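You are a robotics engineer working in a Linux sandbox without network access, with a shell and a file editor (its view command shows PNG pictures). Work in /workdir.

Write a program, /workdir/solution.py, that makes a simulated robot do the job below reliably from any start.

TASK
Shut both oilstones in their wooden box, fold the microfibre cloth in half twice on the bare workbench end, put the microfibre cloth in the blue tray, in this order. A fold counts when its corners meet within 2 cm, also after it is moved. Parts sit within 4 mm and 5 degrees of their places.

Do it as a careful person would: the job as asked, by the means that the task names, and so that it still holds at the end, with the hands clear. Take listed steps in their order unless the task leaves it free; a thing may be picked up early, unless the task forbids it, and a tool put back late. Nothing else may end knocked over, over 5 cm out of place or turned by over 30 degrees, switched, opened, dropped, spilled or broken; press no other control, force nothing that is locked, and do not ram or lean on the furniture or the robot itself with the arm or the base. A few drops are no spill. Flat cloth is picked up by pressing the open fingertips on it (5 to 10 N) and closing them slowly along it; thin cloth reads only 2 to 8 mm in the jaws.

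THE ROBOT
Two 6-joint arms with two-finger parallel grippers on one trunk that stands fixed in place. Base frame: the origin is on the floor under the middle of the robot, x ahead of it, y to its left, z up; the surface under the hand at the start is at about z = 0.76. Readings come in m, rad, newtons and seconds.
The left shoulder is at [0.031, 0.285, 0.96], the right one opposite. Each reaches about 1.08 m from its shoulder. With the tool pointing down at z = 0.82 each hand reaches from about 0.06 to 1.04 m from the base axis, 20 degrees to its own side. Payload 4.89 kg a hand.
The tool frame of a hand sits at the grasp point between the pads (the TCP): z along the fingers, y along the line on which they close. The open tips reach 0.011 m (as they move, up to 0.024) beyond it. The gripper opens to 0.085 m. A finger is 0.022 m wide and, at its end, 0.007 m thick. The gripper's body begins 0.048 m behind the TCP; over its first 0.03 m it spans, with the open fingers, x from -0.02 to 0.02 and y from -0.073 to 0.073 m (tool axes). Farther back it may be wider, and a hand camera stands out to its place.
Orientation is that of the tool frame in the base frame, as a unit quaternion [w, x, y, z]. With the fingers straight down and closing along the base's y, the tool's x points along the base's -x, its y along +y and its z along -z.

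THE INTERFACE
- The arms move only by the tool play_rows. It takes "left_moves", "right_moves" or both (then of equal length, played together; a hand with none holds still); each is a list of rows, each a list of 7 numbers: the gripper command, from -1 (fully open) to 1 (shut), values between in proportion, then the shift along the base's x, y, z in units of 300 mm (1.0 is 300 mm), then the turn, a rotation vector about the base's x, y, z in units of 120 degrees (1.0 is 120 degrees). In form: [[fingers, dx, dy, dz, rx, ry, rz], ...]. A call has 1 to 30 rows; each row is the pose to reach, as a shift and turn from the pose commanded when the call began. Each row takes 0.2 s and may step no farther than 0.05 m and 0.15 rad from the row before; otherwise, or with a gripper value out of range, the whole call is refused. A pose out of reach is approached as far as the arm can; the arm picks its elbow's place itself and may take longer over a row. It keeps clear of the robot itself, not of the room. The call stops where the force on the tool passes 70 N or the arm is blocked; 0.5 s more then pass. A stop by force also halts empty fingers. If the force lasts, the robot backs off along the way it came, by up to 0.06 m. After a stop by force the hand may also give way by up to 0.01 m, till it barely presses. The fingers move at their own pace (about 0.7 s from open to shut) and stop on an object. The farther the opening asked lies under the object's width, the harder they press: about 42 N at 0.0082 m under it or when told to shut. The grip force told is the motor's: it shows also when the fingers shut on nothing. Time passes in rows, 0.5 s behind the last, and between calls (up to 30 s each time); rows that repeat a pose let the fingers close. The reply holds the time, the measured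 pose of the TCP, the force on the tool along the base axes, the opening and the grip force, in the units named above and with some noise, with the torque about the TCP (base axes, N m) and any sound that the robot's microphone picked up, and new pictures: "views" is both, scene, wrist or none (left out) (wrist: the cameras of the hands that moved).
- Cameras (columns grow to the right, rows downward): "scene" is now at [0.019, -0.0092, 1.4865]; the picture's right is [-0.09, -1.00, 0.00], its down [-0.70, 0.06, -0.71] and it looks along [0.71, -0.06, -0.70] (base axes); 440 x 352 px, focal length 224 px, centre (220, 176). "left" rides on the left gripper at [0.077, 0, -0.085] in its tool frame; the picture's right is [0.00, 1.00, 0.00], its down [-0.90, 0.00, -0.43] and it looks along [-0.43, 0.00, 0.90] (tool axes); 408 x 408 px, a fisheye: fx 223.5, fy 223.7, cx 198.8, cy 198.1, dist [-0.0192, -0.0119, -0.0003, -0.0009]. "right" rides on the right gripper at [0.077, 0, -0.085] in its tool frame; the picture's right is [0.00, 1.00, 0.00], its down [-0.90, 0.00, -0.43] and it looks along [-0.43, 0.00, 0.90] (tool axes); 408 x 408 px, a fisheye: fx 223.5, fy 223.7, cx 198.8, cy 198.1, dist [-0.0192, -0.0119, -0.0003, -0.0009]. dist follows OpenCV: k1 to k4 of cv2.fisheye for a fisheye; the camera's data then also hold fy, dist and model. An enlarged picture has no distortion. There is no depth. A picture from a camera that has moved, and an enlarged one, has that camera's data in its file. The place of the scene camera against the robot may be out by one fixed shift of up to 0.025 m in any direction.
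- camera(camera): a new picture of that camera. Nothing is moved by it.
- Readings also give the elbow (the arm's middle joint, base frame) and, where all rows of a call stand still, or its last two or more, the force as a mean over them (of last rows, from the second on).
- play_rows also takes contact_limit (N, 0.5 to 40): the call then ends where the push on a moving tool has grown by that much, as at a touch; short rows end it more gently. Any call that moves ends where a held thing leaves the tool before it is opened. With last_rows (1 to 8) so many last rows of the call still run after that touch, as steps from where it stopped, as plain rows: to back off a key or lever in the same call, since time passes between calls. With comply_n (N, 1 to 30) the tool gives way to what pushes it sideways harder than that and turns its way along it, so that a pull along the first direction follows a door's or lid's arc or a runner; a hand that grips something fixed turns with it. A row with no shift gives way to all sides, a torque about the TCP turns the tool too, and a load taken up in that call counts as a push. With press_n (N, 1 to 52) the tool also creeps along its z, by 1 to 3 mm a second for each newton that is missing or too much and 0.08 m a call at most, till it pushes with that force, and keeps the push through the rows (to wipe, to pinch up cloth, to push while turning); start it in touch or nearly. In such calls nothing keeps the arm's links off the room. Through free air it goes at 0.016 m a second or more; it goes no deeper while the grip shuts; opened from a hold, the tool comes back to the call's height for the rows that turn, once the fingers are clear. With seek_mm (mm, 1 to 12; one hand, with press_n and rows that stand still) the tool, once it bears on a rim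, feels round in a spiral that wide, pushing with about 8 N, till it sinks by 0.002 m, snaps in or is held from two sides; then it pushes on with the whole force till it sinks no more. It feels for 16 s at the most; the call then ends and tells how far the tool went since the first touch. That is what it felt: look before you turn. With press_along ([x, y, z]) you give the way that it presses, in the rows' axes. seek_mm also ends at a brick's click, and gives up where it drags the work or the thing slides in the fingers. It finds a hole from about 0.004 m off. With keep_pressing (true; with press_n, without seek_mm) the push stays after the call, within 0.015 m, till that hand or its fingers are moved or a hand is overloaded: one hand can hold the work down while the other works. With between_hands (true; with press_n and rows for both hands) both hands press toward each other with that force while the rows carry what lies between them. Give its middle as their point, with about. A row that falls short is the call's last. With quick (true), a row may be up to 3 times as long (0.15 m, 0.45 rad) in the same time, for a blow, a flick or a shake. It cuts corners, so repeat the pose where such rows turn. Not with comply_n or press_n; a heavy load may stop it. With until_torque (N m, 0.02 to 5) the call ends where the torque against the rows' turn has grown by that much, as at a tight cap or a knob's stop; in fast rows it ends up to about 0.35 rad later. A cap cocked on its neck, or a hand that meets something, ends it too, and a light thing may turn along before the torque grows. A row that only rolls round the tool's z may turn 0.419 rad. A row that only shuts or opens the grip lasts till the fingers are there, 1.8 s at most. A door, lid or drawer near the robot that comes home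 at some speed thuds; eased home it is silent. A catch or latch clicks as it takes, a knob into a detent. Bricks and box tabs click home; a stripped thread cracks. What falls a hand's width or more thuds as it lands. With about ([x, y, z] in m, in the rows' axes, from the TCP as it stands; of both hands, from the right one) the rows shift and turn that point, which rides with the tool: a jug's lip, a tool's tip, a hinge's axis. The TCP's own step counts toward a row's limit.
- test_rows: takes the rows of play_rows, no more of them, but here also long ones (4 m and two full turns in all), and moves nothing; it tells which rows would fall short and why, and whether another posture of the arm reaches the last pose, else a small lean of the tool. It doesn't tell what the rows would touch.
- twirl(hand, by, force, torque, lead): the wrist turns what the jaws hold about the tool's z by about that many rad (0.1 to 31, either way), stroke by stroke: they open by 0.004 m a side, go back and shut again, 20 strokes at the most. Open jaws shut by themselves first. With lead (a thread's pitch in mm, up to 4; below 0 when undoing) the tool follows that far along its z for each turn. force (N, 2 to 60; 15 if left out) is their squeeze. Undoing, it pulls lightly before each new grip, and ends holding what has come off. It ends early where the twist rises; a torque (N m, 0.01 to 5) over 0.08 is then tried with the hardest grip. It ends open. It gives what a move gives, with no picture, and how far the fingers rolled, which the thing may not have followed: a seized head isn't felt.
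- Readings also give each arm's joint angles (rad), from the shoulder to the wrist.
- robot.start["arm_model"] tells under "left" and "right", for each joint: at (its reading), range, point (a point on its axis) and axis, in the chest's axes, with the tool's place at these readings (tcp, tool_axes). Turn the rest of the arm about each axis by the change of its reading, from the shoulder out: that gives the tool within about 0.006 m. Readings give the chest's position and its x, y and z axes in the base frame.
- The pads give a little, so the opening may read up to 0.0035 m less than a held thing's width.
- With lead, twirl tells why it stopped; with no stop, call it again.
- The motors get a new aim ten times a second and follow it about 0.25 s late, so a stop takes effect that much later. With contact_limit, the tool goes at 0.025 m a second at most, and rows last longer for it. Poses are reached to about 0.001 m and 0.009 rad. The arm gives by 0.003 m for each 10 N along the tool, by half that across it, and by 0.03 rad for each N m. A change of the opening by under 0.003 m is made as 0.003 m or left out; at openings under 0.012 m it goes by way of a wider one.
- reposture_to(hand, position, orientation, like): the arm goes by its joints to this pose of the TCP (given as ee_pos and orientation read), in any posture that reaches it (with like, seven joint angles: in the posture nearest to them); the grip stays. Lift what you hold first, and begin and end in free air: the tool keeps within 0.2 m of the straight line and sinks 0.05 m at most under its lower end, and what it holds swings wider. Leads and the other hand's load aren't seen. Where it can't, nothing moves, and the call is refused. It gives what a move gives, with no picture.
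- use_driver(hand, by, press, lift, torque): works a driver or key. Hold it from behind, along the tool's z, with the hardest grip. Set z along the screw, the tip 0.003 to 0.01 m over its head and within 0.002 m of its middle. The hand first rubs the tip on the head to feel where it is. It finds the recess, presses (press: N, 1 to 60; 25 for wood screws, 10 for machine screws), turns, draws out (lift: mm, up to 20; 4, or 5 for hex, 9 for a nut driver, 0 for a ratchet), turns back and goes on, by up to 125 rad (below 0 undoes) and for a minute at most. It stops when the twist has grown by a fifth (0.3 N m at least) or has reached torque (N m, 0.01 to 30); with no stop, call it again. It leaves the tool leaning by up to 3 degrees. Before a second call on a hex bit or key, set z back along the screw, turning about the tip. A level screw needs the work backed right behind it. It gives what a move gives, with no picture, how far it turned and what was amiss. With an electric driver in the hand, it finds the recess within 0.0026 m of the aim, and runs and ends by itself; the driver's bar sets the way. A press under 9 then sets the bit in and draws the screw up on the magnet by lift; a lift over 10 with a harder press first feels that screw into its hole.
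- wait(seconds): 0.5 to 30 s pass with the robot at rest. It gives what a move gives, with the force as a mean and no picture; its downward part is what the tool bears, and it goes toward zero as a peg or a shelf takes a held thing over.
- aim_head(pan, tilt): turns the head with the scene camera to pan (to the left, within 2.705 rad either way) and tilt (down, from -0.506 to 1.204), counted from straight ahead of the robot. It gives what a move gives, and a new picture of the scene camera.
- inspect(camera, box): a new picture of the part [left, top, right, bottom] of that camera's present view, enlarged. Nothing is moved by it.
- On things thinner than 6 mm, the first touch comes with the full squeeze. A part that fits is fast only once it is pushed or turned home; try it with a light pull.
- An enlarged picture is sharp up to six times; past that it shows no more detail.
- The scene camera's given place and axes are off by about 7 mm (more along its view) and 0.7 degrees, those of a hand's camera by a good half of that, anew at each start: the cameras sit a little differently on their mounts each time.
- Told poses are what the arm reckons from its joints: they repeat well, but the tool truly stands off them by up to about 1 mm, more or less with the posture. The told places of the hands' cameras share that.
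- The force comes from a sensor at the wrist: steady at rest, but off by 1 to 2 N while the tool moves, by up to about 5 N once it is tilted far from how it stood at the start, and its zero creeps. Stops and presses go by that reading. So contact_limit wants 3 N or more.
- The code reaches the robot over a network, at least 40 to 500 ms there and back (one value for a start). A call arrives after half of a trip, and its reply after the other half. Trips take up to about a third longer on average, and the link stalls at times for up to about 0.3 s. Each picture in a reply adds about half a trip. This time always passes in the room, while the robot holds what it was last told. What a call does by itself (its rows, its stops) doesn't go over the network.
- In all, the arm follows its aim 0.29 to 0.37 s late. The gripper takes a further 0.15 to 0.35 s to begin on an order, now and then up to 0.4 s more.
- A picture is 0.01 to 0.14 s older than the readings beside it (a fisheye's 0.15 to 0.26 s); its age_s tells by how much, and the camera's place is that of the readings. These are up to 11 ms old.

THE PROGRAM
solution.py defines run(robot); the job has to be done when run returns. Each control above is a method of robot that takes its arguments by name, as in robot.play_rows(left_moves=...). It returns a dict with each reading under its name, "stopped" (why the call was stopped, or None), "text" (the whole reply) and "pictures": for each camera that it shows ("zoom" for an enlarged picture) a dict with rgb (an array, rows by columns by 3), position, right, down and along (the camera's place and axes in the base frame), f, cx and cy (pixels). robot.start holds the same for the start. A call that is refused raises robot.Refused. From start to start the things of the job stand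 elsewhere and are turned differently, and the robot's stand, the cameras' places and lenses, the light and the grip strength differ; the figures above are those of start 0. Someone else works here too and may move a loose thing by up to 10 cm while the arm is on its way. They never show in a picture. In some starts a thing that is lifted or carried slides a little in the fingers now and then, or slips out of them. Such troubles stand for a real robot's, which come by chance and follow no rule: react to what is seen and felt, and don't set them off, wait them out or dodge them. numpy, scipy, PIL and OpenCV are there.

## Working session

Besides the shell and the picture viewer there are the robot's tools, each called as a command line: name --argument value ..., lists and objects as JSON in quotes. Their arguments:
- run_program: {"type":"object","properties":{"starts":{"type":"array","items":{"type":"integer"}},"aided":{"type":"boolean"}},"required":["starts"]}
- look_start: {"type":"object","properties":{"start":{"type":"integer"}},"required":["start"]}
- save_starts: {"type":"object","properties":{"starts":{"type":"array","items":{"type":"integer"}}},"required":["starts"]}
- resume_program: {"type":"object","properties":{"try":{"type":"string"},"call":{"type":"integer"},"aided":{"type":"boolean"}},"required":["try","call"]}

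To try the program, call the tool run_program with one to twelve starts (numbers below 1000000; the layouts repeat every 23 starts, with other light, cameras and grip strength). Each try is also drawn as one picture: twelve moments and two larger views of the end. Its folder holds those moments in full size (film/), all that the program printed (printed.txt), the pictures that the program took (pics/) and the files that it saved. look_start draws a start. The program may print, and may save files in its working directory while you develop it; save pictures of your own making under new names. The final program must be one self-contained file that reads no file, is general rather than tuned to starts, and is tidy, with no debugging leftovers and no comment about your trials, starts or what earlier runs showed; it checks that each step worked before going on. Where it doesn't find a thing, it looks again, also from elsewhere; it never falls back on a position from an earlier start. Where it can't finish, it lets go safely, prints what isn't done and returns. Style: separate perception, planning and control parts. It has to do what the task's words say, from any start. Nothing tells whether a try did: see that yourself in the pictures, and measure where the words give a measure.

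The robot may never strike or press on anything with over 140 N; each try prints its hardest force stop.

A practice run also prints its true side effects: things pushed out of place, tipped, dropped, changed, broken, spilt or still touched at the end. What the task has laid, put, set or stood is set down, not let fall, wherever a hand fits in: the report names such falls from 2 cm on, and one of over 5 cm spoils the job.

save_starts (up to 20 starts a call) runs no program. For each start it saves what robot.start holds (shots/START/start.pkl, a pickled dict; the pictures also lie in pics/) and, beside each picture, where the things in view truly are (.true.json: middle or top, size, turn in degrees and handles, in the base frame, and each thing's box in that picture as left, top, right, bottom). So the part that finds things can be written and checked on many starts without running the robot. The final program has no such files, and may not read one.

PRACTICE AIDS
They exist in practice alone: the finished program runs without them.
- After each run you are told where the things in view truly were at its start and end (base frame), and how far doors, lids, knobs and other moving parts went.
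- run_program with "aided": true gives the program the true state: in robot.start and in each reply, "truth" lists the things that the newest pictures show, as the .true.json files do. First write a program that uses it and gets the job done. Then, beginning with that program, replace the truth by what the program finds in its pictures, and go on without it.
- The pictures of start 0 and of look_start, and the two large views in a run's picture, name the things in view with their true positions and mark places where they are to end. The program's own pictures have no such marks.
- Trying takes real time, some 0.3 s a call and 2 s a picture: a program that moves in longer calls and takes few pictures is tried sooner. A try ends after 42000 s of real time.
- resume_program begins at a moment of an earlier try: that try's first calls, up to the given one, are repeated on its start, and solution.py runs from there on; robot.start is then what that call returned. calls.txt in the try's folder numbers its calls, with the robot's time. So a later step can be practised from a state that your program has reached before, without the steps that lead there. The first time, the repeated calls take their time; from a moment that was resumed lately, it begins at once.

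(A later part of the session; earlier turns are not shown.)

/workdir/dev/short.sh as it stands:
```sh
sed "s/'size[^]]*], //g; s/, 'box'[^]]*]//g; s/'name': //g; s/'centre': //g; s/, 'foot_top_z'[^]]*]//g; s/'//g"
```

run_program --starts '[0,14,16,18,28,36,44,49]' --aided true

```text
start 0: the program ran to its end; ended at 99 s after 60 calls; force stops 0; side effects: none; picture: runs/013_start0/film.png
truly, at the start (base frame, m): wooden box middle [0.885, -0.12, 0.769], turned 80.0 degrees; long oilstone middle [0.643, -0.265, 0.776], turned -89.0 degrees; short oilstone middle [0.644, -0.368, 0.776], turned -89.0 degrees; wooden lid middle [0.743, -0.312, 0.775], turned -93.0 degrees; microfibre cloth middle [0.773, 0.162, 0.763], its own corners [[0.605, 0.329, 0.763], [0.608, 0.005, 0.764], [0.931, 0.002, 0.763], [0.927, 0.325, 0.765]], 100% lying open; bare workbench end top [0.71, -0.04, 0.76], turned -90.0 degrees; hone tray top [0.693, -0.316, 0.764], turned -91.0 degrees; blue tray middle [0.693, -0.316, 0.77], turned -91.0 degrees
truly, at the end (base frame, m): wooden box middle [0.887, -0.12, 0.769], turned 79.0 degrees; wooden lid middle [0.888, -0.12, 0.789], turned -101.0 degrees; microfibre cloth middle [0.773, 0.162, 0.763], its own corners [[0.605, 0.329, 0.763], [0.608, 0.005, 0.764], [0.931, 0.002, 0.763], [0.927, 0.325, 0.765]], 100% lying open; bare workbench end top [0.71, -0.04, 0.76], turned -90.0 degrees; blue tray middle [0.693, -0.316, 0.77], turned -91.0 degrees; timber offcut middle [1.187, 0.153, 0.795], turned -60.0 degrees; charger clip jaw middle [0.81, 0.419, 0.772], turned to -0.0 degrees (shut 0.0, open 22.0); charger clip middle [0.811, 0.417, 0.766], turned -80.0 degrees; charger lead middle [0.782, 0.533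, 0.786]; grey plastic tote middle [1.3, -0.13, 0.86], turned -86.0 degrees
truly, parts that move: charger clip jaw turns from 0 (shut) to 22 (open) degrees: -0 at the start, -0 to -0 on the way, -0 at the end

start 14: the program ran to its end; ended at 101 s after 61 calls; force stops 0; side effects: none; picture: runs/013_start14/film.png
truly, at the start (base frame, m): wooden box middle [0.924, -0.155, 0.769], turned 7.0 degrees; long oilstone middle [0.963, -0.408, 0.776], turned 95.0 degrees; short oilstone middle [0.955, -0.305, 0.776], turned 95.0 degrees; wooden lid middle [0.86, -0.368, 0.775], turned 91.0 degrees; microfibre cloth middle [0.771, 0.129, 0.763], its own corners [[0.597, 0.29, 0.763], [0.612, -0.034, 0.764], [0.935, -0.025, 0.763], [0.92, 0.298, 0.765]], 100% lying open; bare workbench end top [0.76, -0.09, 0.76], turned -90.0 degrees; hone tray top [0.91, -0.361, 0.764], turned 93.0 degrees; blue tray middle [0.91, -0.361, 0.77], turned 93.0 degrees
truly, at the end (base frame, m): wooden box middle [0.923, -0.153, 0.769], turned 7.0 degrees; wooden lid middle [0.923, -0.154, 0.789], turned 7.0 degrees; microfibre cloth middle [0.771, 0.129, 0.763], its own corners [[0.597, 0.29, 0.763], [0.612, -0.034, 0.764], [0.935, -0.025, 0.763], [0.92, 0.298, 0.765]], 100% lying open; bare workbench end top [0.76, -0.09, 0.76], turned -90.0 degrees; hone tray top [0.91, -0.361, 0.764], turned 93.0 degrees; blue tray middle [0.91, -0.361, 0.77], turned 93.0 degrees; timber offcut middle [1.237, 0.103, 0.795], turned -60.0 degrees; grey plastic tote middle [1.35, -0.18, 0.86], turned -86.0 degrees; charger lead middle [0.832, 0.483, 0.786]; charger clip jaw middle [0.86, 0.37, 0.772], turned to -0.0 degrees (shut 0.0, open 22.0); charger clip middle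 [0.861, 0.367, 0.766], turned -80.0 degrees; old water pump middle [0.765, 0.661, 0.84], turned -90.0 degrees
truly, parts that move: charger clip jaw turns from 0 (shut) to 22 (open) degrees: -0 at the start, -0 to -0 on the way, -0 at the end

start 16: the program ran to its end; ended at 110 s after 61 calls; force stops 0; side effects: none; picture: runs/013_start16/film.png
truly, at the start (base frame, m): wooden box middle [0.935, -0.193, 0.769], turned -68.0 degrees; long oilstone middle [0.944, -0.47, 0.776], turned 93.0 degrees; short oilstone middle [0.94, -0.368, 0.776], turned 93.0 degrees; wooden lid middle [0.843, -0.428, 0.775], turned 89.0 degrees; microfibre cloth middle [0.796, 0.084, 0.763], its own corners [[0.617, 0.239, 0.763], [0.642, -0.084, 0.764], [0.965, -0.064, 0.763], [0.939, 0.257, 0.765]], 100% lying open; bare workbench end top [0.81, -0.14, 0.76], turned -90.0 degrees; hone tray top [0.893, -0.422, 0.764], turned 91.0 degrees
truly, at the end (base frame, m): wooden box middle [0.933, -0.187, 0.769], turned -68.0 degrees; wooden lid middle [0.933, -0.185, 0.789], turned -68.0 degrees; microfibre cloth middle [0.796, 0.084, 0.763], its own corners [[0.617, 0.239, 0.763], [0.642, -0.084, 0.764], [0.965, -0.064, 0.763], [0.939, 0.257, 0.765]], 100% lying open; bare workbench end top [0.81, -0.14, 0.76], turned -90.0 degrees; blue tray middle [0.893, -0.422, 0.77], turned 91.0 degrees; charger lead middle [0.882, 0.433, 0.786]; old water pump middle [0.815, 0.611, 0.84], turned -90.0 degrees; timber offcut middle [1.287, 0.053, 0.795], turned -60.0 degrees; grey plastic tote middle [1.4, -0.23, 0.86], turned -86.0 degrees
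truly, parts that move: charger clip jaw turns from 0 (shut) to 22 (open) degrees: -0 at the start, -0 to -0 on the way, -0 at the end

start 18: the program ran to its end; ended at 122 s after 62 calls; force stops 0; side effects: none; picture: runs/013_start18/film.png
truly, at the start (base frame, m): wooden box middle [0.917, -0.09, 0.769], turned -66.0 degrees; long oilstone middle [0.594, -0.373, 0.776], turned 6.0 degrees; short oilstone middle [0.696, -0.363, 0.776], turned 6.0 degrees; wooden lid middle [0.631, -0.269, 0.775], turned 2.0 degrees; microfibre cloth middle [0.76, 0.159, 0.763], its own corners [[0.551, 0.269, 0.763], [0.649, -0.039, 0.764], [0.958, 0.053, 0.763], [0.86, 0.36, 0.765]], 100% lying open; bare workbench end top [0.71, -0.04, 0.76], turned -90.0 degrees; hone tray top [0.64, -0.319, 0.764], turned 4.0 degrees; blue tray middle [0.64, -0.319, 0.77], turned 4.0 degrees
truly, at the end (base frame, m): wooden box middle [0.915, -0.089, 0.769], turned -66.0 degrees; wooden lid middle [0.913, -0.09, 0.789], turned -66.0 degrees; microfibre cloth middle [0.76, 0.159, 0.763], its own corners [[0.551, 0.269, 0.763], [0.649, -0.039, 0.764], [0.958, 0.053, 0.763], [0.86, 0.36, 0.765]], 100% lying open; bare workbench end top [0.71, -0.04, 0.76], turned -90.0 degrees; hone tray top [0.64, -0.319, 0.764], turned 4.0 degrees; blue tray middle [0.64, -0.319, 0.77], turned 4.0 degrees; grey plastic tote middle [1.3, -0.13, 0.86], turned -86.0 degrees; charger clip jaw middle [0.81, 0.419, 0.772], turned to -0.0 degrees (shut 0.0, open 22.0); timber offcut middle [1.187, 0.153, 0.795], turned -60.0 degrees; charger clip middle [0.811, 0.417, 0.766], turned -80.0 degrees; charger lead middle [0.782, 0.533, 0.786]; old battery charger middle [0.898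, 0.524, 0.827], turned -80.0 degrees
truly, parts that move: charger clip jaw turns from 0 (shut) to 22 (open) degrees: -0 at the start, -0 to -0 on the way, -0 at the end

start 28: the program ran to its end; ended at 87 s after 60 calls; force stops 0; side effects: none; picture: runs/013_start28/film.png
truly, at the start (base frame, m): wooden box middle [0.873, -0.029, 0.769], turned -7.0 degrees; long oilstone middle [0.6, -0.264, 0.776], turned -91.0 degrees; short oilstone middle [0.597, -0.367, 0.776], turned -91.0 degrees; wooden lid middle [0.698, -0.314, 0.775], turned -95.0 degrees; microfibre cloth middle [0.727, 0.191, 0.763], its own corners [[0.556, 0.355, 0.763], [0.565, 0.031, 0.764], [0.888, 0.034, 0.763], [0.879, 0.357, 0.765]], 100% lying open; bare workbench end top [0.71, -0.04, 0.76], turned -90.0 degrees; hone tray top [0.648, -0.317, 0.764], turned -93.0 degrees; blue tray middle [0.648, -0.317, 0.77], turned -93.0 degrees; charger clip jaw middle [0.81, 0.419, 0.772], turned to -0.0 degrees (shut 0.0, open 22.0); charger clip middle [0.811, 0.417, 0.766], turned -80.0 degrees
truly, at the end (base frame, m): wooden box middle [0.872, -0.029, 0.769], turned -7.0 degrees; wooden lid middle [0.871, -0.028, 0.789], turned 173.0 degrees; microfibre cloth middle [0.727, 0.191, 0.763], its own corners [[0.556, 0.355, 0.763], [0.565, 0.031, 0.764], [0.888, 0.034, 0.763], [0.879, 0.357, 0.765]], 100% lying open; bare workbench end top [0.71, -0.04, 0.76], turned -90.0 degrees; timber offcut middle [1.187, 0.153, 0.795], turned -60.0 degrees; charger clip jaw middle [0.81, 0.419, 0.772], turned to -0.0 degrees (shut 0.0, open 22.0); grey plastic tote middle [1.3, -0.13, 0.86], turned -86.0 degrees; charger clip middle [0.811, 0.417, 0.766], turned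 -80.0 degrees; charger lead middle [0.782, 0.533, 0.786]; blue tray middle [0.648, -0.317, 0.77], turned -93.0 degrees; old battery charger middle [0.898, 0.524, 0.827], turned -80.0 degrees
truly, parts that move: charger clip jaw turns from 0 (shut) to 22 (open) degrees: -0 at the start, -0 to -0 on the way, -0 at the end

start 36: the program ran to its end; ended at 103 s after 61 calls; force stops 0; side effects: none; picture: runs/013_start36/film.png
truly, at the start (base frame, m): wooden box middle [0.906, -0.226, 0.769], turned 65.0 degrees; long oilstone middle [0.59, -0.268, 0.776], turned -84.0 degrees; short oilstone middle [0.6, -0.37, 0.776], turned -84.0 degrees; wooden lid middle [0.694, -0.305, 0.775], turned -88.0 degrees; microfibre cloth middle [0.76, 0.131, 0.763], its own corners [[0.569, 0.271, 0.763], [0.62, -0.048, 0.764], [0.94, -0.003, 0.763], [0.889, 0.315, 0.765]], 100% lying open; bare workbench end top [0.71, -0.04, 0.76], turned -90.0 degrees; hone tray top [0.644, -0.314, 0.764], turned -86.0 degrees; blue tray middle [0.644, -0.314, 0.77], turned -86.0 degrees
truly, at the end (base frame, m): wooden box middle [0.905, -0.227, 0.769], turned 65.0 degrees; wooden lid middle [0.905, -0.227, 0.789], turned -115.0 degrees; microfibre cloth middle [0.76, 0.131, 0.763], its own corners [[0.569, 0.271, 0.763], [0.62, -0.048, 0.764], [0.94, -0.003, 0.763], [0.889, 0.315, 0.765]], 100% lying open; bare workbench end top [0.71, -0.04, 0.76], turned -90.0 degrees; hone tray top [0.644, -0.314, 0.764], turned -86.0 degrees; blue tray middle [0.644, -0.314, 0.77], turned -86.0 degrees; grey plastic tote middle [1.3, -0.13, 0.86], turned -86.0 degrees; charger clip jaw middle [0.81, 0.42, 0.772], turned to -0.0 degrees (shut 0.0, open 22.0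); charger clip middle [0.811, 0.417, 0.766], turned -80.0 degrees; charger lead middle [0.782, 0.533, 0.786]; timber offcut middle [1.187, 0.153, 0.795], turned -60.0 degrees; old battery charger middle [0.898, 0.525, 0.827], turned -80.0 degrees
truly, parts that move: charger clip jaw turns from 0 (shut) to 22 (open) degrees: -0 at the start, -0 to -0 on the way, -0 at the end

start 44: the program ran to its end; ended at 115 s after 62 calls; force stops 0; side effects: none; picture: runs/013_start44/film.png
truly, at the start (base frame, m): wooden box middle [0.884, -0.08, 0.769], turned -21.0 degrees; long oilstone middle [0.69, -0.259, 0.776], turned -83.0 degrees; short oilstone middle [0.701, -0.361, 0.776], turned -83.0 degrees; wooden lid middle [0.794, -0.295, 0.775], turned -87.0 degrees; microfibre cloth middle [0.755, 0.179, 0.763], its own corners [[0.591, 0.35, 0.763], [0.586, 0.026, 0.764], [0.909, 0.015, 0.763], [0.914, 0.338, 0.765]], 100% lying open; bare workbench end top [0.76, -0.04, 0.76], turned -90.0 degrees; hone tray top [0.745, -0.304, 0.764], turned -85.0 degrees; blue tray middle [0.745, -0.304, 0.77], turned -85.0 degrees; charger clip jaw middle [0.86, 0.419, 0.772], turned to -0.0 degrees (shut 0.0, open 22.0); charger clip middle [0.861, 0.417, 0.766], turned -80.0 degrees; charger lead middle [0.832, 0.533, 0.786]
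truly, at the end (base frame, m): wooden box middle [0.884, -0.079, 0.769], turned -22.0 degrees; wooden lid middle [0.884, -0.079, 0.789], turned 158.0 degrees; microfibre cloth middle [0.755, 0.179, 0.763], its own corners [[0.591, 0.35, 0.763], [0.586, 0.026, 0.764], [0.909, 0.015, 0.763], [0.914, 0.338, 0.765]], 100% lying open; bare workbench end top [0.76, -0.04, 0.76], turned -90.0 degrees; hone tray top [0.745, -0.304, 0.764], turned -85.0 degrees; blue tray middle [0.745, -0.304, 0.77], turned -85.0 degrees; timber offcut middle [1.237, 0.153, 0.795], turned -60.0 degrees; grey plastic tote middle [1.35, -0.13, 0.86], turned -86.0 degrees; charger clip jaw middle [0.86, 0.419, 0.772], turned to -0.0 degrees (shut 0.0, open 22.0); charger lead middle [0.832, 0.533, 0.786]; charger clip middle [0.861, 0.417, 0.766], turned -80.0 degrees
truly, parts that move: charger clip jaw turns from 0 (shut) to 22 (open) degrees: -0 at the start, -0 to -0 on the way, -0 at the end

start 49: the program ran to its end; ended at 110 s after 60 calls; force stops 0; side effects: none; picture: runs/013_start49/film.png
truly, at the start (base frame, m): wooden box middle [0.828, -0.281, 0.769], turned -92.0 degrees; long oilstone middle [0.664, -0.276, 0.776], turned 171.0 degrees; short oilstone middle [0.563, -0.259, 0.776], turned 171.0 degrees; wooden lid middle [0.601, -0.366, 0.775], turned 167.0 degrees; microfibre cloth middle [0.664, 0.077, 0.763], its own corners [[0.493, 0.241, 0.763], [0.502, -0.082, 0.764], [0.825, -0.08, 0.763], [0.816, 0.243, 0.765]], 100% lying open; bare workbench end top [0.66, -0.09, 0.76], turned -90.0 degrees; hone tray top [0.606, -0.316, 0.764], turned 169.0 degrees; blue tray middle [0.606, -0.316, 0.77], turned 169.0 degrees; charger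 clip jaw middle [0.76, 0.369, 0.772], turned to -0.0 degrees (shut 0.0, open 22.0)
truly, at the end (base frame, m): wooden box middle [0.828, -0.281, 0.769], turned -92.0 degrees; wooden lid middle [0.828, -0.28, 0.789], turned -92.0 degrees; microfibre cloth middle [0.664, 0.077, 0.763], its own corners [[0.493, 0.241, 0.763], [0.502, -0.082, 0.764], [0.825, -0.08, 0.763], [0.816, 0.243, 0.765]], 100% lying open; bare workbench end top [0.66, -0.09, 0.76], turned -90.0 degrees; hone tray top [0.606, -0.316, 0.764], turned 169.0 degrees; blue tray middle [0.606, -0.316, 0.77], turned 169.0 degrees; charger lead middle [0.732, 0.483, 0.786]; charger clip jaw middle [0.76, 0.369, 0.772], turned to -0.0 degrees (shut 0.0, open 22.0); charger clip middle [0.761, 0.367, 0.766], turned -80.0 degrees; old battery charger middle [0.848, 0.474, 0.827], turned -80.0 degrees; old water pump middle [0.665, 0.661, 0.84], turned -90.0 degrees; grey plastic tote middle [1.25, -0.18, 0.86], turned -86.0 degrees
truly, parts that move: charger clip jaw turns from 0 (shut) to 22 (open) degrees: -0 at the start, -0 to -0 on the way, -0 at the end
```

```bash
cd /workdir/runs; for d in $(ls -d 013*); do echo $d; cat $d/log.txt | bash ../dev/short.sh | grep -v -E '^(err|held|side|hover).*tilt: 0}|^err|^after' | cut -c1-130; done
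```

```text
013_start0
long oilstone lean 0 yaws [91.0, 80.0] spare [322.2, 59.5] wrist y -402.4
down gap 3.1 [1.4, 0.0, 0.1] [0.01, 0.16, 0.0] [0.0, 0.0, -11.9]
short oilstone lean 0 yaws [91.0, 80.0] spare [339.4, 21.4] wrist y -486.4
  STOP 35 stopped in row 4 (right hand): the held thing left the tool; the commanded pose is now the measured one
down gap -4.1 [0.2, -0.1, 0.5] [0.01, 0.03, 0.01] [-0.2, -0.1, -19.1]
wooden lid lean 0 yaws [87.0, 79.0] spare [234.2, 42.8] wrist y -441.9
down gap -0.4 [-0.2, 0.4, 0.6] [-0.07, -0.02, 0.01] [0.6, 0.1, -19.4]
013_start14
long oilstone lean 0 yaws [-85.0, 7.0] spare [19.8, 48.5] wrist y -527.2
side 0.04 {long oilstone, [0.933, -0.224, 0.813], yaw: -173.0, tilt: 3} [932.4, -224.1, 841.4]
hover 0.04 {long oilstone, [0.895, -0.159, 0.789], yaw: -173.0, tilt: 3} [894.2, -158.7, 768.0]
down gap 8.0 [0.1, 0.4, 0.5] [-0.05, 0.02, 0.0] [-0.1, 0.2, -7.0]
seek head pan, tilt: [-0.052, 0.766] [-0.4, 3.1, -10.0]
short oilstone lean 8 yaws [95.0, 7.0] spare [21.2, 11.5] wrist y -469.2
held 0.04 {short oilstone, [0.955, -0.306, 0.818], yaw: 95.0, tilt: 3} [955.5, -308.5, 842.8]
side 0.04 {short oilstone, [0.931, -0.223, 0.816], yaw: 7.0, tilt: 6} [928.6, -222.9, 842.5]
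hover 0.04 {short oilstone, [0.967, -0.148, 0.792], yaw: 7.0, tilt: 5} [967.7, -147.5, 768.0]
down gap 4.6 [0.1, -0.4, 0.4] [0.07, -0.07, 0.03] [-0.1, -0.0, -10.4]
wooden lid lean 0 yaws [91.0, 7.0] spare [122.9, 19.0] wrist y -491.0
side 0.054 {wooden lid, [0.931, -0.222, 0.818], yaw: 7.0, tilt: 1} [931.4, -222.1, 832.2]
down gap -0.3 [0.0, -0.3, 0.7] [0.04, -0.05, 0.03] [0.3, -0.5, -19.3]
013_start16
long oilstone lean 0 yaws [-87.0, -68.0] spare [37.7, 22.0] wrist y -580.4
down gap 0.4 [0.8, -0.9, 0.7] [0.16, 0.05, 0.01] [0.1, -0.2, -14.6]
short oilstone lean 0 yaws [93.0, -68.0] spare [41.6, 11.6] wrist y -492.1
down gap 8.4 [0.3, -0.1, -1.2] [0.02, 0.03, -0.01] [0.7, -0.3, -6.6]
seek head pan, tilt: [-0.192, 0.757] [0.0, 3.4, -15.5]
wooden lid lean 0 yaws [89.0, -68.0] spare [141.8, 18.1] wrist y -541.6
held 0.054 {wooden lid, [0.843, -0.428, 0.818], yaw: 90.0, tilt: 1} [842.9, -427.6, 832.3]
down gap 0.2 [-0.2, -0.7, 0.5] [0.1, 0.0, 0.03] [0.1, 0.3, -18.8]
013_start18
long oilstone lean 0 yaws [6.0, -66.0] spare [390.3, 5.2] wrist y -488.6
down gap 13.6 [-0.2, 0.4, -0.9] [-0.02, 0.02, 0.02] [-0.4, 0.3, -1.4]
  STOP 27 stopped in row 3 (right hand): it sank and bears again, or is held from two sides; the commanded pose is now the measure
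seek stopped in row 3 (right hand): it sank and bears again, or is held from two sides; the commanded pose is now the measured one
short oilstone lean 0 yaws [6.0, -66.0] spare [286.6, 0.7] wrist y -483.6
hover 0.04 {short oilstone, [0.935, -0.13, 0.795], yaw: -66.0, tilt: 1} [935.3, -131.1, 768.0]
down gap 0.3 [0.2, 0.9, 0.6] [-0.09, -0.07, 0.02] [0.3, -0.2, -14.7]
wooden lid lean 0 yaws [2.0, -66.0] spare [336.5, 4.0] wrist y -405.7
held 0.054 {wooden lid, [0.63, -0.268, 0.818], yaw: 2.0, tilt: 1} [630.8, -268.8, 832.7]
down gap 5.2 [0.1, 1.0, 0.9] [-0.21, 0.02, 0.01] [-0.2, 0.1, -13.8]
seek head pan, tilt: [0.009, 0.635] [-2.9, -1.0, -14.8]
013_start28
long oilstone lean 0 yaws [89.0, -7.0] spare [363.9, 45.6] wrist y -401.8
down gap -0.3 [-1.2, 0.1, 0.7] [-0.01, -0.1, 0.02] [-0.1, 0.1, -15.3]
short oilstone lean 6 yaws [-91.0, -7.0] spare [382.9, 7.0] wrist y -462.5
down gap 0.2 [-0.1, 0.0, 0.7] [0.04, -0.05, -0.03] [0.6, 0.2, -14.8]
wooden lid lean 0 yaws [85.0, -7.0] spare [279.5, 21.1] wrist y -443.3
down gap -0.1 [0.2, 0.1, 0.5] [0.04, -0.03, -0.01] [0.0, 0.1, -19.1]
013_start36
long oilstone lean 0 yaws [96.0, 65.0] spare [374.8, 73.0] wrist y -405.3
down gap 8.7 [0.4, 0.6, 0.5] [-0.03, 0.03, -0.04] [0.1, 0.2, -6.3]
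  STOP 27 stopped in row 3 (right hand): it sank and bears again, or is held from two sides; the commanded pose is now the measure
seek stopped in row 3 (right hand): it sank and bears again, or is held from two sides; the commanded pose is now the measured one
short oilstone lean 0 yaws [-84.0, 65.0] spare [384.0, 27.5] wrist y -486.7
held 0.04 {short oilstone, [0.6, -0.37, 0.819], yaw: -84.0, tilt: 1} [599.6, -369.9, 841.3]
down gap 0.4 [-0.4, 0.4, 1.4] [-0.03, 0.02, 0.03] [-0.2, -0.3, -14.6]
wooden lid lean 0 yaws [92.0, 65.0] spare [282.0, 55.8] wrist y -436.0
down gap -0.3 [0.4, 0.3, 0.9] [-0.09, 0.03, 0.03] [0.0, 0.2, -19.3]
013_start44
long oilstone lean 0 yaws [97.0, -21.0] spare [274.7, 52.8] wrist y -396.9
side 0.04 {long oilstone, [0.859, -0.145, 0.815], yaw: 159.0, tilt: 3} [858.8, -145.2, 840.8]
hover 0.04 {long oilstone, [0.856, -0.069, 0.791], yaw: 159.0, tilt: 3} [856.0, -69.2, 768.0]
down gap 5.6 [0.1, 0.3, -1.3] [-0.06, 0.06, 0.02] [0.3, -0.1, -9.4]
seek head pan, tilt: [-0.084, 0.658] [-0.7, 1.7, -15.1]
short oilstone lean 2 yaws [-83.0, -22.0] spare [281.6, 5.9] wrist y -474.5
side 0.04 {short oilstone, [0.858, -0.144, 0.818], yaw: -22.0, tilt: 1} [855.9, -143.9, 841.7]
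down gap 9.8 [-0.7, 0.5, 0.2] [-0.05, -0.04, 0.01] [0.5, 0.2, -5.2]
  STOP 43 stopped in row 3 (right hand): it sank and bears again, or is held from two sides; the commanded pose is now the measure
seek stopped in row 3 (right hand): it sank and bears again, or is held from two sides; the commanded pose is now the measured one
wooden lid lean 0 yaws [93.0, -22.0] spare [180.5, 30.6] wrist y -427.5
down gap 2.6 [-0.4, 0.1, 0.7] [-0.04, -0.04, -0.01] [0.0, -0.3, -16.4]
013_start49
long oilstone lean 0 yaws [-9.0, 88.0] spare [304.3, 135.8] wrist y -411.4
held 0.0399 {long oilstone, [0.664, -0.276, 0.819], yaw: 171.0, tilt: 1} [663.8, -276.1, 841.2]
down gap -0.3 [0.1, 0.7, 0.6] [-0.08, 0.03, -0.02] [0.3, 0.2, -15.3]
short oilstone lean 0 yaws [-9.0, 88.0] spare [398.3, 151.1] wrist y -397.9
down gap -0.2 [0.1, 0.7, 1.0] [-0.13, 0.0, 0.0] [-0.2, 0.2, -15.2]
wooden lid lean 0 yaws [-13.0, 88.0] spare [384.1, 142.6] wrist y -483.4
down gap -0.0 [-0.2, 0.0, 1.7] [0.06, 0.0, -0.03] [-0.2, 0.3, -19.0]
```

```bash
cd /workdir; ls; ls src dev runs; cat src/a_head.py src/b_view.py
```

```text
dev
pics
runs
shots
solution.py
src
start0
view
dev:
base.py
c1.py
cam.py
devlog.py
e1.py
e2.py
e3.py
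e4.py
e5.py
e6.py
e7.py
e8.py
folds.py
last.sh
mont.py
short.sh
table.py

runs:
003_start3
004_start0
005_start31
005_start54
005_start8
006_start7
007_start7
008_start17
009_start17
010_start17
011_start6
012_start11
012_start4
013_start0
013_start14
013_start16
013_start18
013_start28
013_start36
013_start44
013_start49

src:
a_head.py
b_view.py
e_plan.py
f_control.py
"""Shut both oilstones in their box, fold the cloth twice and lay it in the tray.

Units are metres and radians, in the robot's base frame. Poses are 4x4 matrices.
The file has four parts: geometry, perception, planning and control, then the job.
"""
from dataclasses import dataclass
from itertools import product

import cv2
import numpy as np
from scipy import ndimage
from scipy.optimize import least_squares
from scipy.spatial.transform import Rotation

HANDS = ("left", "right")
SIDE = {"left": 1.0, "right": -1.0}
UP = np.array([0.0, 0.0, 1.0])
OPEN = 0.085

BENCH = 0.76
TRAY_FLOOR = BENCH + 0.004
TRAY_RIM = BENCH + 0.020
TRAY_SIZE = 0.235
POCKET_FLOOR = 0.008
CLOTH_SIZE = 0.323


@dataclass(frozen=True)
class Part:
    """A rigid block. Its frame is in the middle of its underside, x along its length."""
    name: str
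    size: tuple
    seat: tuple = (0.0, 0.0, 0.0)   # where it belongs, in the frame of the box
    grip_depth: float = 0.0         # how far the fingertips reach below its top
    pockets: tuple = ()             # (middle, length, width) of each pocket in its top


BOX = Part("wooden box", (0.156, 0.054, 0.018), pockets=((-0.030, 0.082, 0.042), (0.045, 0.052, 0.042)))
LONG_STONE = Part("long oilstone", (0.080, 0.040, 0.024), (-0.030, 0.0, POCKET_FLOOR), 0.012)
SHORT_STONE = Part("short oilstone", (0.050, 0.040, 0.024), (0.045, 0.0, POCKET_FLOOR), 0.012)
LID = Part("wooden lid", (0.156, 0.054, 0.023), (0.0, 0.0, BOX.size[2]), 0.017)


class Trouble(Exception):
    """A step did not work out."""


# ================================================================ geometry

def unit(vector):
    return np.asarray(vector, float) / np.linalg.norm(vector)


def direction(yaw):
    return np.array([np.cos(yaw), np.sin(yaw), 0.0])


def bearing(vector):
    return np.arctan2(vector[1], vector[0])


def nearest_angle(angle, reference, period):
    """The angle, give or take whole periods, that lies nearest to the reference."""
    return reference + (angle - reference + period / 2) % period - period / 2


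def transform(shift=(0, 0, 0), turn=(0, 0, 0)):
    pose = np.eye(4)
    pose[:3, :3] = Rotation.from_rotvec(turn).as_matrix()
    pose[:3, 3] = shift
    return pose


def flat_pose(position, yaw):
    return transform(position, yaw * UP)


def yaw_of(pose):
    return bearing(pose[:3, 0])


def tilt_of(pose):
    return np.arccos(min(abs(pose[2, 2]), 1.0))


def apply(pose, points):
    return np.asarray(points, float) @ pose[:3, :3].T + pose[:3, 3]


def shifted(pose, shift):
    return transform(shift) @ pose


def turned(pose, turn, about):
    """The pose, turned by a rotation vector about a point."""
    return transform(about, turn) @ transform(-np.asarray(about)) @ pose


def tool_pose(position, yaw, tilt=(0.0, 0.0)):
    """Fingers down, closing across the yaw, the camera behind; then tilted about x and y."""
    return transform(position, (*tilt, 0.0)) @ transform(turn=yaw * UP) @ np.diag([-1.0, 1.0, -1.0, 1.0])


def tool_coordinates(pose):
    """The inverse of tool_pose: x, y, z, yaw and the two tilts."""
    axis = np.cross(-UP, pose[:3, 2])
    tilt = axis * tilt_of(pose) / max(np.linalg.norm(axis), 1e-9)
    upright = transform(turn=-tilt) @ pose
    return np.array([*pose[:3, 3], bearing(-upright[:3, 0]), *tilt[:2]])


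def fingertip(opening):
    """How far the fingertips reach beyond the TCP."""
    return float(np.interp(opening, [0.02, 0.04, 0.054, 0.07, OPEN], [0.0238, 0.0223, 0.0198, 0.0159, 0.0107]))


# ================================================================ perception

class View:
    """One picture, with the camera that took it and the blocks that stand in its way."""

    def __init__(self, picture, mount=np.zeros(6), blocks=()):
        self.picture = picture
        self.rgb = np.asarray(picture["rgb"], np.float32)
        told = np.eye(4)
        told[:3] = np.transpose([picture[key] for key in ("right", "down", "along", "position")])
        self.pose = told @ transform(mount[:3], mount[3:])
        self.eye = self.pose[:3, 3]
        self.blocks = list(blocks)

    def pixels(self, points):
        """Where points show in the picture; far outside it if they don't."""
        picture = self.picture
        x, y, z = np.moveaxis((points - self.eye) @ self.pose[:3, :3], -1, 0)
        radius = np.hypot(x, y) + 1e-12
        angle = np.arctan2(radius, z)
        if picture.get("model") == "fisheye":
            spread = np.where(angle < 0.98, angle * np.polyval([*picture["dist"][::-1], 1.0], angle ** 2), 100.0)
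        else:
            spread = np.tan(np.minimum(angle, 1.5))
        return np.stack([picture["cx"] - 0.5 + picture["f"] * x * spread / radius,
                         picture["cy"] - 0.5 + picture.get("fy", picture["f"]) * y * spread / radius], -1)

    def sees(self, points):
        height, width = self.rgb.shape[:2]
        u, v = np.moveaxis(self.pixels(points), -1, 0)
        seen = (u > 1) & (v > 1) & (u < width - 2) & (v < height - 2)
        for pose, low, high in self.blocks:
            into = np.linalg.inv(pose)
            eye = apply(into, self.eye)
            rays = apply(into, points) - eye + 1e-12
            a, b = (low - eye) / rays, (high - eye) / rays
            enter, leave = np.minimum(a, b).max(-1), np.maximum(a, b).min(-1)
            seen &= ~((enter < leave) & (enter > 0) & (enter < 1))
        return seen

    def sample(self, pixels):
        pixels = pixels.astype(np.float32)
        return cv2.remap(self.rgb, pixels[..., 0], pixels[..., 1], cv2.INTER_LINEAR, borderMode=cv2.BORDER_REPLICATE)


class Map:
    """A level square of the world as a view shows it; rows run along x, columns along y."""

    def __init__(self, view, centre, height, size, step):
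        self.step = step
        self.origin = np.array([centre[0] - size / 2, centre[1] - size / 2, height])
        cells = np.arange(round(size / step) + 1)
        self.points = self.place(np.stack(np.meshgrid(cells, cells, indexing="ij"), -1))
        self.rgb = view.sample(view.pixels(self.points))
        self.seen = view.sees(self.points)

    def place(self, cells):
        cells = np.asarray(cells, float)
        return self.origin + self.step * np.concatenate([cells, np.zeros_like(cells[..., :1])], -1)


def gripper_blocks(tool, opening):
    """Rough blocks around the body and the fingers of a gripper."""
    inner = opening / 2
    blocks = [((-0.045, -0.078, -0.10), (0.040, 0.078, -0.046))]
    for low, high in (((-0.013, inner - 0.002, -0.03), (0.013, inner + 0.016, fingertip(opening) + 0.002)),
                      ((-0.022, inner, -0.05), (0.022, 0.078, fingertip(opening) - 0.030))):
        blocks += [(low, high), ((low[0], -high[1], low[2]), (high[0], -low[1], high[2]))]
    return [(tool, np.array(low), np.array(high)) for low, high in blocks]


def part_block(part, pose, margin=0.002):
    half = np.array([part.size[0] / 2, part.size[1] / 2, 0.0])
    return pose, -half - margin, half + part.size[2] * UP + margin
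```

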